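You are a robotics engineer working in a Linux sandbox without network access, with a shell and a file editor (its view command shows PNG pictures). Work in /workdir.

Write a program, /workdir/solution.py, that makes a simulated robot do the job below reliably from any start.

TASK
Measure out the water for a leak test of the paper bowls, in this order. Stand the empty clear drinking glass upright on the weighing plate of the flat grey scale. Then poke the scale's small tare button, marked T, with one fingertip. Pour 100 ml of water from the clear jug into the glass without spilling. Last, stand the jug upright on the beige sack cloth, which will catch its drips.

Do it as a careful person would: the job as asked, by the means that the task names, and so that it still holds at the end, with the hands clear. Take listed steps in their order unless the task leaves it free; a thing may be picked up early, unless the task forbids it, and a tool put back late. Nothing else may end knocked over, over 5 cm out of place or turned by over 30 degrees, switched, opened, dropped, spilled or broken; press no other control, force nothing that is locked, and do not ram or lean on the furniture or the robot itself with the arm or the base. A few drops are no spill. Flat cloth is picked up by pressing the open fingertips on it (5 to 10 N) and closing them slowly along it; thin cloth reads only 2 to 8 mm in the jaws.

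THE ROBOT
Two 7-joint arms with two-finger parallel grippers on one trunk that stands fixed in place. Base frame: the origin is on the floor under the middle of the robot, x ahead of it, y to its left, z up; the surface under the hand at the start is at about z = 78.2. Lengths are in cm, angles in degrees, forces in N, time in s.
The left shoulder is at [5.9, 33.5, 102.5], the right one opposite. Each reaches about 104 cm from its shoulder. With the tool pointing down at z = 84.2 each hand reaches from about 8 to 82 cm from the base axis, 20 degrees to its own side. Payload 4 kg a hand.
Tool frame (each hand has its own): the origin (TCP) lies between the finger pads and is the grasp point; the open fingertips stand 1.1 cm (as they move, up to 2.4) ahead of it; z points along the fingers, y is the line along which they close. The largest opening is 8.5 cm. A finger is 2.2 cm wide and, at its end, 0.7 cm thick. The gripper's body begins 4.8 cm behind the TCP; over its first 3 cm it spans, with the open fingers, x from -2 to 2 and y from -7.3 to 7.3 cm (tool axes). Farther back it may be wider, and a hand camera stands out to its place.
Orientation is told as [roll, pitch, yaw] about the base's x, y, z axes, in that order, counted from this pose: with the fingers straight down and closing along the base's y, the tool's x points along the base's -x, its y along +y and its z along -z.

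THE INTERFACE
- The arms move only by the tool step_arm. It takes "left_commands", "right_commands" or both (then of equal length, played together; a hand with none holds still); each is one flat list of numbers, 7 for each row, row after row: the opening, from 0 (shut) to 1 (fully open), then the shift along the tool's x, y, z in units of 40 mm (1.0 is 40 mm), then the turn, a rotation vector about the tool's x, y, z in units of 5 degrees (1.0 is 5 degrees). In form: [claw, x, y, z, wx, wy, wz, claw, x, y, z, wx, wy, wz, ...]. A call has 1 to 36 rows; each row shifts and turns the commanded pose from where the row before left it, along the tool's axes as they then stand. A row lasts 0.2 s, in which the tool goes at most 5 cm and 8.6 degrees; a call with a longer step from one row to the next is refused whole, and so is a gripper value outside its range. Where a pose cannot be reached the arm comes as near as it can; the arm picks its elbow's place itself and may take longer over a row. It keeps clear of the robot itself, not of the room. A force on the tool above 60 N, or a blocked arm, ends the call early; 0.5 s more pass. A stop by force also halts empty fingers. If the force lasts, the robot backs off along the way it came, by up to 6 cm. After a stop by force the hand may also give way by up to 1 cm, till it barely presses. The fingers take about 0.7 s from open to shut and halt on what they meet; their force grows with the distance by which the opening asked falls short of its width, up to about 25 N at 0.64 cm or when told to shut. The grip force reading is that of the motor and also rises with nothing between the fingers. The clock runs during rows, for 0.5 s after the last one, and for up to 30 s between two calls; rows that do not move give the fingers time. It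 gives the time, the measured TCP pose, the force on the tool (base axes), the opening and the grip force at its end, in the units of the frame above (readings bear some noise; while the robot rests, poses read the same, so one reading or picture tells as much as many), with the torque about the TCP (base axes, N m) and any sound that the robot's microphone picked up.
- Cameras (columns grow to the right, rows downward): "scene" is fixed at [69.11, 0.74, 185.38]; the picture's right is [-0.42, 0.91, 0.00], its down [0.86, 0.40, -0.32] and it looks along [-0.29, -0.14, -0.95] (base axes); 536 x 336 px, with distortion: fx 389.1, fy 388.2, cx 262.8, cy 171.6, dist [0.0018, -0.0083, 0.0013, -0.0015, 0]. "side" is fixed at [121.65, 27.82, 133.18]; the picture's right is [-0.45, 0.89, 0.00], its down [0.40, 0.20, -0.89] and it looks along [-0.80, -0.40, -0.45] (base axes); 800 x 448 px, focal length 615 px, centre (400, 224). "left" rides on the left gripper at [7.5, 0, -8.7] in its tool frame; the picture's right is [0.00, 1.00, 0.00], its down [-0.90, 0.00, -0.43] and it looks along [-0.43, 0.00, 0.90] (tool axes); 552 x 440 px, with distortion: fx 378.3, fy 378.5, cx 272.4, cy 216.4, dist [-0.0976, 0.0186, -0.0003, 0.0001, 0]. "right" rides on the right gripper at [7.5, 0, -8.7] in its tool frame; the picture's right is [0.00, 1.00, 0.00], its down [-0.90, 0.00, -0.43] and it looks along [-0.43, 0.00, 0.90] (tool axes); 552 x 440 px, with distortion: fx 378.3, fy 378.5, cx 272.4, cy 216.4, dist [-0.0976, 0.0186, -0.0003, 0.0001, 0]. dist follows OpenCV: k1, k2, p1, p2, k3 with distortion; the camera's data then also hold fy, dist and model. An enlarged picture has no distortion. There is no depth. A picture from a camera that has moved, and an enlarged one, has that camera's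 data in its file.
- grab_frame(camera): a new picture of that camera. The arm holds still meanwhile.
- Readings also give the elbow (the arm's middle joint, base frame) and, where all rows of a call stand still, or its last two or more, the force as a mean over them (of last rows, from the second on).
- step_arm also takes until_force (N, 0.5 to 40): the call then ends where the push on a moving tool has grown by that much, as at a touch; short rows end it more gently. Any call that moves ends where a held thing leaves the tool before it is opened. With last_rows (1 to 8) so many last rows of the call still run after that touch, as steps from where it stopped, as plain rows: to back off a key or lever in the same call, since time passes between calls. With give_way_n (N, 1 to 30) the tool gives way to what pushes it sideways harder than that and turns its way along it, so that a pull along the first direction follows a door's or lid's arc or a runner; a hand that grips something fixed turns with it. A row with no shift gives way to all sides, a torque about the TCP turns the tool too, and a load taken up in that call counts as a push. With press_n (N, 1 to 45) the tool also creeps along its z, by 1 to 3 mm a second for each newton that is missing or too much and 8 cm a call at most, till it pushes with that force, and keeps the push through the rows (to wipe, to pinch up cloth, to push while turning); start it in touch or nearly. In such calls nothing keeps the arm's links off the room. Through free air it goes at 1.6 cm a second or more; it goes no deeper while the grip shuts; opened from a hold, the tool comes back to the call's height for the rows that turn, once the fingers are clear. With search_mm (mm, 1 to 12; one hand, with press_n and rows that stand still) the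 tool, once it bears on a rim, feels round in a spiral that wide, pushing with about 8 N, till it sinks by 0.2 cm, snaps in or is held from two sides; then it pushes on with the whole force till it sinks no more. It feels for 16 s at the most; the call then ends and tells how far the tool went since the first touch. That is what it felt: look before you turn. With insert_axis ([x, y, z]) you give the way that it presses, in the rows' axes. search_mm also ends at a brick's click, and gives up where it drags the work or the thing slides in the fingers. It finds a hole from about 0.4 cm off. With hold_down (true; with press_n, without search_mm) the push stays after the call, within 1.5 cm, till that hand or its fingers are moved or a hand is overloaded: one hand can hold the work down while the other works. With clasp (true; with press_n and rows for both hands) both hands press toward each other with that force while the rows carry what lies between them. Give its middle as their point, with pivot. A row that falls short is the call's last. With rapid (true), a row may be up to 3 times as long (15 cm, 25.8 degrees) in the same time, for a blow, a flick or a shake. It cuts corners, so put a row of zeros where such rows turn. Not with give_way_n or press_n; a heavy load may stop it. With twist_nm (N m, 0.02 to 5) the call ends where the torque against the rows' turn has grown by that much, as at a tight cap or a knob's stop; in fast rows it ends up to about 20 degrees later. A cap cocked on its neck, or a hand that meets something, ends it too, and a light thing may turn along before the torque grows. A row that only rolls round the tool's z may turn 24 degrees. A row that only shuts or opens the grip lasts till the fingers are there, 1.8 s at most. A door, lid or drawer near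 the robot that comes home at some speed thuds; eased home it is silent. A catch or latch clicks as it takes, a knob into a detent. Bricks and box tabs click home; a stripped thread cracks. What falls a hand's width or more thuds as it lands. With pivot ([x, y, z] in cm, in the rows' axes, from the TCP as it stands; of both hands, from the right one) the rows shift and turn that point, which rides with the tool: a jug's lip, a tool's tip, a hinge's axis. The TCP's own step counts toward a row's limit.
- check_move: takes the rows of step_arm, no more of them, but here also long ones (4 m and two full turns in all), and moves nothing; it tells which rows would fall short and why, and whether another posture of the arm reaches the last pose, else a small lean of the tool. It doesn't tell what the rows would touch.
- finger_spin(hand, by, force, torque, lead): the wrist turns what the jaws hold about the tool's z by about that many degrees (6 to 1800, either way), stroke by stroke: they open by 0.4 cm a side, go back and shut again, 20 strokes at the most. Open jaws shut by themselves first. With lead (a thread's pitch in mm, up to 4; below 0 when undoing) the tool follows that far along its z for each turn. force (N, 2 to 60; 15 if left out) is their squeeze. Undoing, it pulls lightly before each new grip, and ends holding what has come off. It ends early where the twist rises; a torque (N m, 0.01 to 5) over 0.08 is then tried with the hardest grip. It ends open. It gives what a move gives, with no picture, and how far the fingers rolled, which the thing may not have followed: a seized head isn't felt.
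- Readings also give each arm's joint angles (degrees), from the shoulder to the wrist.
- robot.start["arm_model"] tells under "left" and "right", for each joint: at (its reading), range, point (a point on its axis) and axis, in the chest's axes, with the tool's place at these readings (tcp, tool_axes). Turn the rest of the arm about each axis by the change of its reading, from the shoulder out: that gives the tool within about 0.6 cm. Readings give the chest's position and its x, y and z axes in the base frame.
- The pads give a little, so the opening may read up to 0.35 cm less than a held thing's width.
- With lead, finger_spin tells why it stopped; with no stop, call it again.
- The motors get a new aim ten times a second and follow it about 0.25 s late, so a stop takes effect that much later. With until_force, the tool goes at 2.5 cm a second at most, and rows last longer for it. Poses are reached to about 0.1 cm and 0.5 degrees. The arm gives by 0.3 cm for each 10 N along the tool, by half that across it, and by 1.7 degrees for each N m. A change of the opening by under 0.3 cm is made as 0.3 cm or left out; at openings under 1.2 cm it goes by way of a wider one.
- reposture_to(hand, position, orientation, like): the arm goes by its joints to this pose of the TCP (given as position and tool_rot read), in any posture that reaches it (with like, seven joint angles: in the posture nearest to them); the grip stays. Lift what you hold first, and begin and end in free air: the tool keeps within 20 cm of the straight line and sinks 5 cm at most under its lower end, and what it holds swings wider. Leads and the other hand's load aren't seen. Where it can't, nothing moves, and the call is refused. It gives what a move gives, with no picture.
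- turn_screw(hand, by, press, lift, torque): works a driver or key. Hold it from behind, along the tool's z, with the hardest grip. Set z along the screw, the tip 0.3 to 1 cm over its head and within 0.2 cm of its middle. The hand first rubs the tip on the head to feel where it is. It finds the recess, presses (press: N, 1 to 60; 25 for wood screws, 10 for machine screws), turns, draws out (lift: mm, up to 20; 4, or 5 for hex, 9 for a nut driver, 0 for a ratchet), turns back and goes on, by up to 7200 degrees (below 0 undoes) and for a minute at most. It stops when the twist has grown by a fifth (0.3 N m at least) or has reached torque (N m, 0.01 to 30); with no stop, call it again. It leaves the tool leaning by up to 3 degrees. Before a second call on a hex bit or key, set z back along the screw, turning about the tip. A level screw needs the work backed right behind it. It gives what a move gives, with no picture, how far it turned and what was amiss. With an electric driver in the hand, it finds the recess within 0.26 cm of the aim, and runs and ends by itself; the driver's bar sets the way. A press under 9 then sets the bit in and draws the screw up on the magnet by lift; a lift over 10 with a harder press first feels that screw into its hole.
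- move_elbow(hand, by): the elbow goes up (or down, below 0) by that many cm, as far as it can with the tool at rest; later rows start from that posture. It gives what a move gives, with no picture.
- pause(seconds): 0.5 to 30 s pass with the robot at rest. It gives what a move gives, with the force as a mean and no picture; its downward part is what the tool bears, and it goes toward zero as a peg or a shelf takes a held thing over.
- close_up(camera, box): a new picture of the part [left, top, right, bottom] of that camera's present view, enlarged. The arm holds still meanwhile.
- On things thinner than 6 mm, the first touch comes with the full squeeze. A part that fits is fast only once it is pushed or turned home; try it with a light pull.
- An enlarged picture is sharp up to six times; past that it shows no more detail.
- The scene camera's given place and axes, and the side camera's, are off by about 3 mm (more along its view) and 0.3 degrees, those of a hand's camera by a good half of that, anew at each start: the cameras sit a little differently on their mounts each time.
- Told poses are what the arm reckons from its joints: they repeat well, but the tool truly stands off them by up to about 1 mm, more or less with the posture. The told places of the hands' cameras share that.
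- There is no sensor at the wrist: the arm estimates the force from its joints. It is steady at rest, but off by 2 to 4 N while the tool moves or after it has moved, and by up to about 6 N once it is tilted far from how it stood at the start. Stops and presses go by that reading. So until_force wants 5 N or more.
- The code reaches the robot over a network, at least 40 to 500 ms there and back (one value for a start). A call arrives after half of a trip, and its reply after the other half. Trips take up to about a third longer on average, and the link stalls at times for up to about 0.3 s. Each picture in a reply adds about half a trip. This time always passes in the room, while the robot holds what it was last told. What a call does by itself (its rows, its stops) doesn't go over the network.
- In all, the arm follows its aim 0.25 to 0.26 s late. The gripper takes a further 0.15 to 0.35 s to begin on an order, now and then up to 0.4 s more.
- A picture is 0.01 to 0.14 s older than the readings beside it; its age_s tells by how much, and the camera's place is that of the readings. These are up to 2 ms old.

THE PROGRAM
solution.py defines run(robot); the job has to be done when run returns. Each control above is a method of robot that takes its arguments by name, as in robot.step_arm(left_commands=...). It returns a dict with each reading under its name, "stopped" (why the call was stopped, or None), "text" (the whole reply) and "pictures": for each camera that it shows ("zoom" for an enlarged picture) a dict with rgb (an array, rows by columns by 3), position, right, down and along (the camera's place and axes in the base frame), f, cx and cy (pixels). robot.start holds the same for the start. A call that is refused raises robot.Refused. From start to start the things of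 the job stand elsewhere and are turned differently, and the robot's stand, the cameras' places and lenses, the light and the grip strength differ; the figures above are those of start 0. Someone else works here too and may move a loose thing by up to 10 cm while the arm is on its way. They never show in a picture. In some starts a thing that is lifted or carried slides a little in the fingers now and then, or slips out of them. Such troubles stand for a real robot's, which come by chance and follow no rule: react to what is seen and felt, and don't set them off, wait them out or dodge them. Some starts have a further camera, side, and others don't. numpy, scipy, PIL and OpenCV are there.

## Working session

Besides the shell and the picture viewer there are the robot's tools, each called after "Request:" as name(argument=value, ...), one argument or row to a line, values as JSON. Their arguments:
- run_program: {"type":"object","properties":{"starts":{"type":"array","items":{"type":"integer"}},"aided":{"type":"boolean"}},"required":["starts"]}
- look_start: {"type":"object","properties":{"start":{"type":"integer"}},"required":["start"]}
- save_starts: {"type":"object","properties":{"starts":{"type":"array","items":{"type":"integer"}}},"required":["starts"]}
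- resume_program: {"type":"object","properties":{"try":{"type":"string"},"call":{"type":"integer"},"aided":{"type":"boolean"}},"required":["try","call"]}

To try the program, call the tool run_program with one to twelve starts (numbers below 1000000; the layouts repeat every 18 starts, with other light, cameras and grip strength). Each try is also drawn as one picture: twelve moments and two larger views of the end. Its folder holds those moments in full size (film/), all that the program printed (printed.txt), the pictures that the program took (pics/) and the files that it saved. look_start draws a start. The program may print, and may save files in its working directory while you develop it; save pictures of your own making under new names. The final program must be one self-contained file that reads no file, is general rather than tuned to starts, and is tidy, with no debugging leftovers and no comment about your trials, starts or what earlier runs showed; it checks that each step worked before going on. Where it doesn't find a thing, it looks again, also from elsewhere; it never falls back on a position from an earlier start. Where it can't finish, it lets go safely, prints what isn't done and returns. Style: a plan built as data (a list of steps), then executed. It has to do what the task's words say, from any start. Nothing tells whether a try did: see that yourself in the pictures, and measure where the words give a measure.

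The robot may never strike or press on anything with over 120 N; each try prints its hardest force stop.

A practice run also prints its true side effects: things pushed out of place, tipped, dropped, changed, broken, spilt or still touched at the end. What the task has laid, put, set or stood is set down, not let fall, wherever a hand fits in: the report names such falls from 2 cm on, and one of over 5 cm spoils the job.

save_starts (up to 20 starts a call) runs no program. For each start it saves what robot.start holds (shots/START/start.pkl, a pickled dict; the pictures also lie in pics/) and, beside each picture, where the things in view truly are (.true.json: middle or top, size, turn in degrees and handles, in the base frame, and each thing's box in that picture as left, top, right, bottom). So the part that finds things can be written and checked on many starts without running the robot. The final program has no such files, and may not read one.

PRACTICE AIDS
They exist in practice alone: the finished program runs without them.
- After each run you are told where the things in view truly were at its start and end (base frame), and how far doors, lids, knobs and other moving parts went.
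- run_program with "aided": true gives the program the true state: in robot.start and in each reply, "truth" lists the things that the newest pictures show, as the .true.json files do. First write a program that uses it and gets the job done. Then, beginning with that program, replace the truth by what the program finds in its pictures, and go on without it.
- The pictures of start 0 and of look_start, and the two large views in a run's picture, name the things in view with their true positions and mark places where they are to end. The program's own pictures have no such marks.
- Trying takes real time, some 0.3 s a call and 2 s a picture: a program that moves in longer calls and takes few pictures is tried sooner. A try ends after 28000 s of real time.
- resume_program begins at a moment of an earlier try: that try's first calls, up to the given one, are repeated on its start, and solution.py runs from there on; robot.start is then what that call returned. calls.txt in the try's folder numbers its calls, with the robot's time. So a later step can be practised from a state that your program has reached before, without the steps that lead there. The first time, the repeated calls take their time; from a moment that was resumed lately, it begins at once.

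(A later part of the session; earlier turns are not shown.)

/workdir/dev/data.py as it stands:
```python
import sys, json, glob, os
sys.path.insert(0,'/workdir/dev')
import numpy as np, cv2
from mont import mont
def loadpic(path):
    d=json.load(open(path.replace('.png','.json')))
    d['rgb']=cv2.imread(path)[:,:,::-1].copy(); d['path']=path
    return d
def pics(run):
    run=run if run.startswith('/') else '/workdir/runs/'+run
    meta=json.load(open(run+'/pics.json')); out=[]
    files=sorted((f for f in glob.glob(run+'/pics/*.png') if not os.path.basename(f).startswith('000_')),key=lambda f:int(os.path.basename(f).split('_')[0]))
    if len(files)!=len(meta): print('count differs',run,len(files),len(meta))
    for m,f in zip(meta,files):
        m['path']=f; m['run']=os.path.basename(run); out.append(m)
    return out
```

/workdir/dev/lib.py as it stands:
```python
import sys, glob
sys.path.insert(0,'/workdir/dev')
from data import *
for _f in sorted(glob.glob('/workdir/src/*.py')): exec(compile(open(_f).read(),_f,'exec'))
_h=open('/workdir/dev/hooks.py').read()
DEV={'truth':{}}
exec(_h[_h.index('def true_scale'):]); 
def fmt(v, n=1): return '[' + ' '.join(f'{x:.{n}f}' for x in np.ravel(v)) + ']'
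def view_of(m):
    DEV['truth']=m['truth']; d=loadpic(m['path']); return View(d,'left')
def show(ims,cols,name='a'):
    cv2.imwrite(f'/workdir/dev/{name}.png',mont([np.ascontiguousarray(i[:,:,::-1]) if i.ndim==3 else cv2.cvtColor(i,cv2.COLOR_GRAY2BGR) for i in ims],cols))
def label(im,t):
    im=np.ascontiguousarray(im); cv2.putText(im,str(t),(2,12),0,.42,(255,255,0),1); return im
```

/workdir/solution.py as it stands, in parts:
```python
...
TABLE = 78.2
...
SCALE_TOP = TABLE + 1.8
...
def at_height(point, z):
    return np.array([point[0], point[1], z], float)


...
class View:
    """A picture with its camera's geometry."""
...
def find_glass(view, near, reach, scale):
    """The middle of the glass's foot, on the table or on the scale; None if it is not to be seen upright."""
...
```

Request:
run_program(
  starts=[312,313,314,315,316,317],
)

```text
start 312: the program ran to its end; ended at 343 s after 260 calls; force stops 0; side effects: none; picture: runs/033_start312/film.png
truly, at the start (base frame, cm): tumbler middle [46.4, 24.0, 82.8], turned 112.0 degrees; kitchen scale pan top [43.3, 5.0, 80.0], turned -90.0 degrees; kitchen scale tare button middle [32.9, -0.5, 80.1], slid to -0.0 (shut 0.0, open 0.2); water jug middle [39.4, -30.1, 88.7], turned -47.0 degrees; sack cloth middle [80.7, -20.9, 79.0], its own corners [[69.3, 10.0, 78.3], [54.2, -34.8, 78.5], [91.3, -52.5, 79.4], [107.5, -4.9, 78.8]], 94% lying open; kitchen scale middle [41.5, 5.0, 79.1], turned -90.0 degrees
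truly, at the end (base frame, cm): tumbler middle [43.4, 4.9, 84.6], turned 103.0 degrees; kitchen scale pan top [43.3, 5.0, 80.0], turned -90.0 degrees; kitchen scale tare button middle [32.9, -0.5, 80.1], slid to -0.0 (shut 0.0, open 0.2); water jug middle [77.3, -15.8, 88.8], turned -59.0 degrees; sack cloth middle [80.4, -21.1, 78.8], its own corners [[69.4, 10.1, 78.3], [53.7, -36.2, 78.5], [91.3, -52.4, 79.6], [107.6, -4.9, 78.8]], 96% lying open; kitchen scale middle [41.5, 5.0, 79.1], turned -90.0 degrees
truly, parts that move: kitchen scale tare button slides from 0 (shut) to 2 (open) mm: -0 at the start, -0 to 2 on the way, -0 at the end
Trouble (stand the glass on the weighing plate): the glass is not where it was
Trouble (stand the glass on the weighing plate): the glass has slid in the fingers
Done: the scale shows 99 g.

start 313: the program ran to its end; ended at 338 s after 256 calls; force stops 0; side effects: none; picture: runs/033_start313/film.png
truly, at the start (base frame, cm): tumbler middle [34.9, 16.6, 82.8], turned -98.0 degrees; kitchen scale pan top [38.3, 0.0, 80.0], turned -90.0 degrees; kitchen scale tare button middle [27.9, -5.5, 80.1], slid to -0.0 (shut 0.0, open 0.2); water jug middle [35.5, -30.8, 88.7], turned 165.0 degrees; sack cloth middle [75.7, -25.9, 79.0], its own corners [[64.3, 5.0, 78.3], [49.2, -39.8, 78.5], [86.3, -57.5, 79.4], [102.5, -9.9, 78.8]], 94% lying open; kitchen scale middle [36.5, 0.0, 79.1], turned -90.0 degrees; paper offcut middle [56.3, 21.8, 78.7], turned -89.0 degrees; paper offcut middle [59.6, 19.4, 78.5], turned -86.0 degrees; long paper trimming middle [58.6, 26.0, 79.2], its own corners [[51.8, 31.6, 79.0], [55.0, 27.0, 79.6], [66.0, 21.0, 78.5], [52.9, 32.5, 78.9]], 100% lying open; paper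 offcut middle [55.2, 27.3, 78.5], turned -90.0 degrees; paper offcut middle [60.1, 23.7, 78.7], turned -90.0 degrees; paper offcut middle [58.4, 27.4, 78.9], turned -89.0 degrees; paper offcut middle [57.4, 28.0, 78.7], turned -90.0 degrees; paper offcut middle [57.0, 31.6, 80.9], turned -99.0 degrees; paper offcut middle [65.4, 26.3, 80.6], turned -90.0 degrees; paper offcut middle [56.6, 32.9, 78.4], turned -90.0 degrees
truly, at the end (base frame, cm): tumbler middle [38.4, -0.1, 84.6], turned -99.0 degrees; kitchen scale pan top [38.3, 0.0, 80.0], turned -90.0 degrees; kitchen scale tare button middle [27.9, -5.5, 80.1], slid to -0.0 (shut 0.0, open 0.2); water jug middle [72.9, -22.0, 88.8], turned -58.0 degrees; sack cloth middle [75.4, -26.1, 78.8], its own corners [[64.3, 5.1, 78.3], [48.7, -41.3, 78.5], [86.3, -57.4, 79.6], [102.6, -9.9, 78.8]], 97% lying open; kitchen scale middle [36.5, 0.0, 79.1], turned -90.0 degrees
truly, parts that move: kitchen scale tare button slides from 0 (shut) to 2 (open) mm: -0 at the start, -0 to 2 on the way, -0 at the end
Trouble (stand the glass on the weighing plate): the glass is not where it was
Done: the scale shows 100 g.

start 314: the program ran to its end; ended at 306 s after 267 calls; force stops 0; side effects: none; picture: runs/033_start314/film.png
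truly, at the start (base frame, cm): tumbler middle [42.9, 42.5, 82.8], turned -32.0 degrees; kitchen scale pan top [43.3, 5.0, 80.0], turned -90.0 degrees; kitchen scale tare button middle [32.9, -0.5, 80.1], slid to -0.0 (shut 0.0, open 0.2); water jug middle [37.8, -29.1, 88.7], turned 132.0 degrees; sack cloth middle [80.7, -20.9, 79.0], its own corners [[69.3, 10.0, 78.3], [54.2, -34.8, 78.5], [91.3, -52.5, 79.4], [107.5, -4.9, 78.8]], 94% lying open; kitchen scale middle [41.5, 5.0, 79.1], turned -90.0 degrees; paper offcut middle [61.3, 26.8, 78.7], turned -89.0 degrees; paper offcut middle [60.2, 32.3, 78.5], turned -90.0 degrees; paper offcut middle [62.0, 36.6, 80.9], turned -99.0 degrees; long paper trimming middle [63.6, 31.0, 79.2], its own corners [[56.8, 36.6, 79.0], [60.0, 32.0, 79.6], [71.0, 26.0, 78.5], [57.9, 37.5, 78.9]], 100% lying open
truly, at the end (base frame, cm): tumbler middle [43.6, 5.0, 84.6], turned -32.0 degrees; kitchen scale pan top [43.3, 5.0, 80.0], turned -90.0 degrees; kitchen scale tare button middle [32.9, -0.5, 80.1], slid to -0.0 (shut 0.0, open 0.2); water jug middle [77.0, -20.1, 88.8], turned -59.0 degrees; sack cloth middle [80.4, -21.1, 78.8], its own corners [[69.4, 10.1, 78.3], [53.6, -36.2, 78.5], [91.3, -52.4, 79.5], [107.6, -4.9, 78.8]], 96% lying open; kitchen scale middle [41.5, 5.0, 79.1], turned -90.0 degrees
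truly, parts that move: kitchen scale tare button slides from 0 (shut) to 2 (open) mm: -0 at the start, -0 to 2 on the way, -0 at the end
Done: the scale shows 99 g.

start 315: the program ran to its end; ended at 297 s after 243 calls; force stops 0; side effects: none; picture: runs/033_start315/film.png
truly, at the start (base frame, cm): tumbler middle [38.5, 23.1, 82.8], turned 91.0 degrees; kitchen scale pan top [48.3, 5.0, 80.0], turned -90.0 degrees; kitchen scale tare button middle [37.9, -0.5, 80.1], slid to -0.0 (shut 0.0, open 0.2); water jug middle [48.5, -16.9, 88.7], turned 17.0 degrees; sack cloth middle [85.7, -20.9, 79.0], its own corners [[74.3, 10.1, 78.3], [59.2, -34.8, 78.5], [96.3, -52.5, 79.4], [112.5, -4.9, 78.8]], 94% lying open; kitchen scale middle [46.5, 5.0, 79.1], turned -90.0 degrees; paper offcut middle [66.3, 26.8, 78.7], turned -89.0 degrees
truly, at the end (base frame, cm): tumbler middle [48.4, 5.2, 84.6], turned 93.0 degrees; kitchen scale pan top [48.3, 5.0, 80.0], turned -90.0 degrees; kitchen scale tare button middle [37.9, -0.5, 80.1], slid to -0.0 (shut 0.0, open 0.2); water jug middle [82.7, -18.2, 88.8], turned -74.0 degrees; sack cloth middle [85.4, -21.1, 78.8], its own corners [[74.4, 10.1, 78.3], [58.7, -36.2, 78.5], [96.4, -52.4, 79.5], [112.6, -4.9, 78.8]], 97% lying open; kitchen scale middle [46.5, 5.0, 79.1], turned -90.0 degrees
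truly, parts that move: kitchen scale tare button slides from 0 (shut) to 2 (open) mm: -0 at the start, -0 to 2 on the way, -0 at the end
Done: the scale shows 99 g.

start 316: the program ran to its end; ended at 401 s after 246 calls; force stops 0; side effects: none; picture: runs/033_start316/film.png
truly, at the start (base frame, cm): tumbler middle [34.0, 35.2, 82.8], turned -155.0 degrees; kitchen scale pan top [43.3, 10.0, 80.0], turned -90.0 degrees; kitchen scale tare button middle [32.9, 4.5, 80.1], slid to -0.0 (shut 0.0, open 0.2); water jug middle [46.6, -32.0, 88.7], turned 96.0 degrees; sack cloth middle [80.7, -15.9, 79.0], its own corners [[69.3, 15.0, 78.3], [54.2, -29.8, 78.5], [91.3, -47.5, 79.4], [107.5, 0.1, 78.8]], 94% lying open; kitchen scale middle [41.5, 10.0, 79.1], turned -90.0 degrees
truly, at the end (base frame, cm): tumbler middle [43.6, 9.8, 84.6], turned -154.0 degrees; kitchen scale pan top [43.3, 10.0, 80.0], turned -90.0 degrees; kitchen scale tare button middle [32.9, 4.5, 80.1], slid to -0.0 (shut 0.0, open 0.2); water jug middle [75.3, -16.2, 88.8], turned -44.0 degrees; sack cloth middle [80.4, -16.1, 78.8], its own corners [[69.3, 15.1, 78.3], [53.7, -31.1, 78.5], [91.3, -47.4, 79.5], [107.6, 0.1, 78.8]], 96% lying open; kitchen scale middle [41.5, 10.0, 79.1], turned -90.0 degrees
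truly, parts that move: kitchen scale tare button slides from 0 (shut) to 2 (open) mm: -0 at the start, -0 to 2 on the way, -0 at the end
Trouble (turn the jug's handle to the hand): the right hand did not get there: stopped in row 6 (right hand): the force on the tool changed by as much as was asked; the commanded pose now lies on the row's line, as far along as the tool got
Done: the scale shows 99 g.

start 317: the program ran to its end; ended at 265 s after 252 calls; force stops 0; side effects: none; picture: runs/033_start317/film.png
truly, at the start (base frame, cm): tumbler middle [35.1, 44.2, 82.8], turned -56.0 degrees; kitchen scale pan top [38.3, 10.0, 80.0], turned -90.0 degrees; kitchen scale tare button middle [27.9, 4.5, 80.1], slid to -0.0 (shut 0.0, open 0.2); water jug middle [33.8, -25.2, 88.7], turned -3.0 degrees; sack cloth middle [75.7, -15.9, 79.0], its own corners [[64.3, 15.0, 78.3], [49.2, -29.8, 78.5], [86.3, -47.5, 79.4], [102.5, 0.1, 78.8]], 94% lying open; paper offcut middle [57.0, 41.6, 80.9], turned -99.0 degrees; paper offcut middle [55.2, 37.3, 78.5], turned -90.0 degrees; paper offcut middle [56.3, 31.8, 78.7], turned -89.0 degrees; long paper trimming middle [58.6, 36.0, 79.2], its own corners [[51.8, 41.6, 79.0], [55.0, 37.0, 79.6], [66.0, 31.0, 78.5], [52.9, 42.5, 78.9]], 100% lying open; paper offcut middle [57.4, 38.0, 78.7], turned -90.0 degrees; paper offcut middle [58.4, 37.4, 78.9], turned -89.0 degrees; paper offcut middle [60.1, 33.7, 78.7], turned -90.0 degrees; paper offcut middle [56.6, 42.9, 78.4], turned -90.0 degrees; paper offcut middle [59.6, 29.4, 78.5], turned -86.0 degrees; paper offcut middle [65.4, 36.3, 80.6], turned -90.0 degrees; kitchen scale middle [36.5, 10.0, 79.1], turned -90.0 degrees
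truly, at the end (base frame, cm): tumbler middle [38.4, 10.0, 84.6], turned -52.0 degrees; kitchen scale pan top [38.3, 10.0, 80.0], turned -90.0 degrees; kitchen scale tare button middle [27.9, 4.5, 80.1], slid to -0.0 (shut 0.0, open 0.2); water jug middle [71.7, -15.9, 88.8], turned -45.0 degrees; sack cloth middle [75.4, -16.1, 78.8], its own corners [[64.3, 15.0, 78.3], [48.6, -31.1, 78.5], [86.3, -47.4, 79.5], [102.6, 0.1, 78.8]], 96% lying open; kitchen scale middle [36.5, 10.0, 79.1], turned -90.0 degrees
truly, parts that move: kitchen scale tare button slides from 0 (shut) to 2 (open) mm: -0 at the start, -0 to 2 on the way, -0 at the end
Done: the scale shows 99 g.
```

```bash
cd /workdir; cmp solution.py runs/033_start317/solution.py && echo "solution.py is the tested build"; cd dev; cat > x.py <<'E'
from lib import *
key=lambda f:int(os.path.basename(f).split('_')[0])
S=range(312,318); ims=[]
for s in S:
    im=cv2.imread(sorted(glob.glob(f'/workdir/runs/033_start{s}/pics/*zoom.png'),key=key)[-1])[:,:,::-1]
    ims.append(label(cv2.resize(im,(240,190)),s))
for back in (-1,-2):
  for s in S:
    im=cv2.imread(sorted(glob.glob(f'/workdir/runs/033_start{s}/pics/*left.png'),key=key)[back])[:,:,::-1]
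    ims.append(label(cv2.resize(im,(240,190)),s))
for s,pick in ((312,None),(313,None)):
    fs=[f for f in sorted(glob.glob(f'/workdir/runs/033_start{s}/pics/*left.png'),key=key) if key(f)]
    for f in fs[1:5]:
        v=View(loadpic(f),'left'); g=find_glass(v,at_height(v.eye,TABLE),28,(np.array([41.5,5,SCALE_TOP]) if s==312 else np.array([36.5,0,SCALE_TOP]),np.eye(3)))
        print(s,os.path.basename(f),None if g is None else fmt(g))
    if s==312:
        for f in fs[7:13]: ims.append(label(cv2.resize(loadpic(f)['rgb'],(240,190)),f'312 {os.path.basename(f)}'))
show(ims,6)
E
python3 x.py; sed -n 52,66p ../runs/033_start316/calls.txt
```

```text
solution.py is the tested build
312 008_left.png [46.4 23.9 78.2]
312 014_left.png [46.3 23.9 78.2]
312 017_left.png None
312 023_left.png [40.6 25.5 78.2]
313 007_left.png [34.9 16.5 78.2]
313 013_left.png [34.9 16.5 78.2]
313 015_left.png [41.9 13.2 78.2]
313 022_left.png [41.9 13.2 78.2]
52 120.7 s step_arm
53 121.1 s grab_frame
54 122.9 s step_arm
55 123.3 s grab_frame
56 127.0 s step_arm
57 128.9 s step_arm
58 131.0 s step_arm
59 133.1 s step_arm
60 135.0 s step_arm
61 136.9 s step_arm
62 139.4 s step_arm
63 140.9 s step_arm
64 142.8 s step_arm
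65 144.1 s step_arm
66 144.5 s grab_frame
```

View /workdir/dev/a.png

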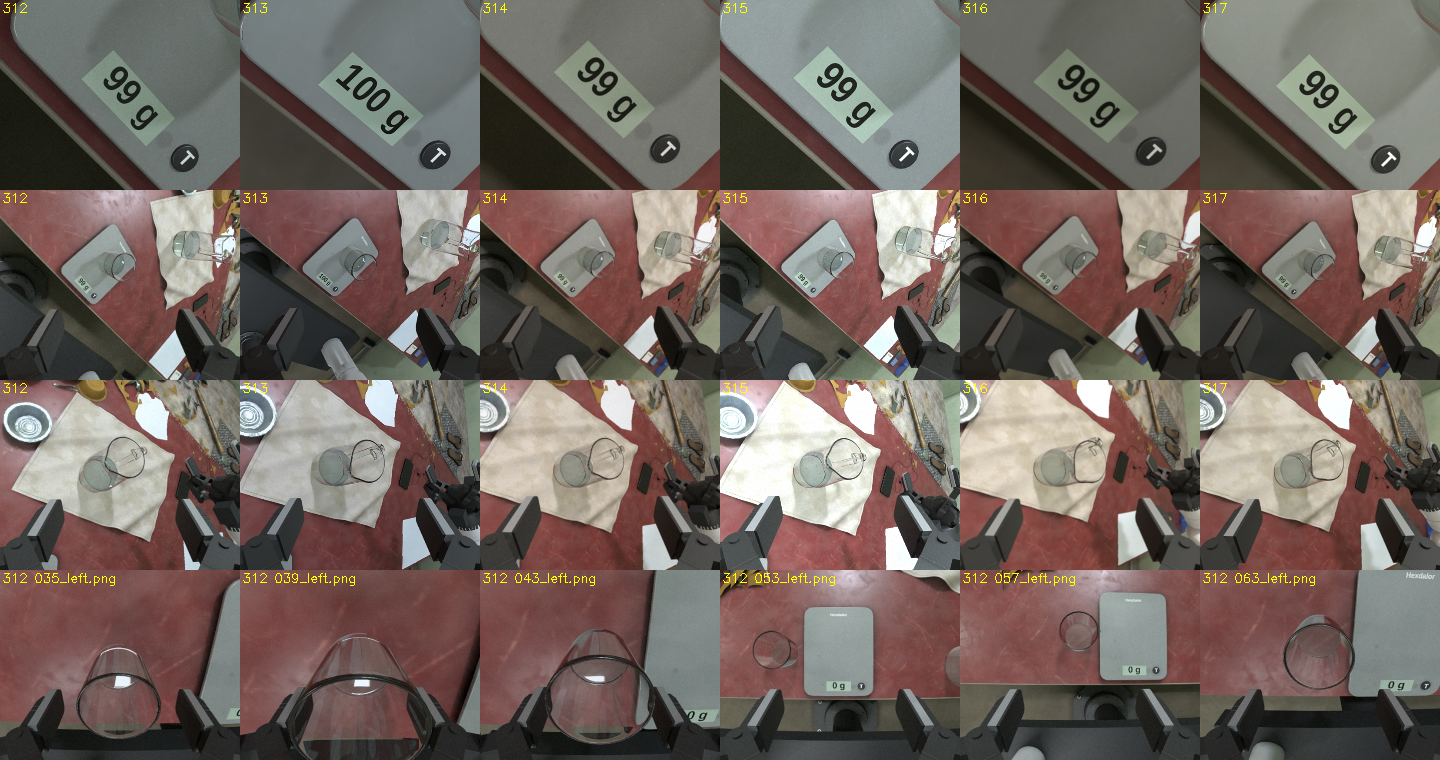

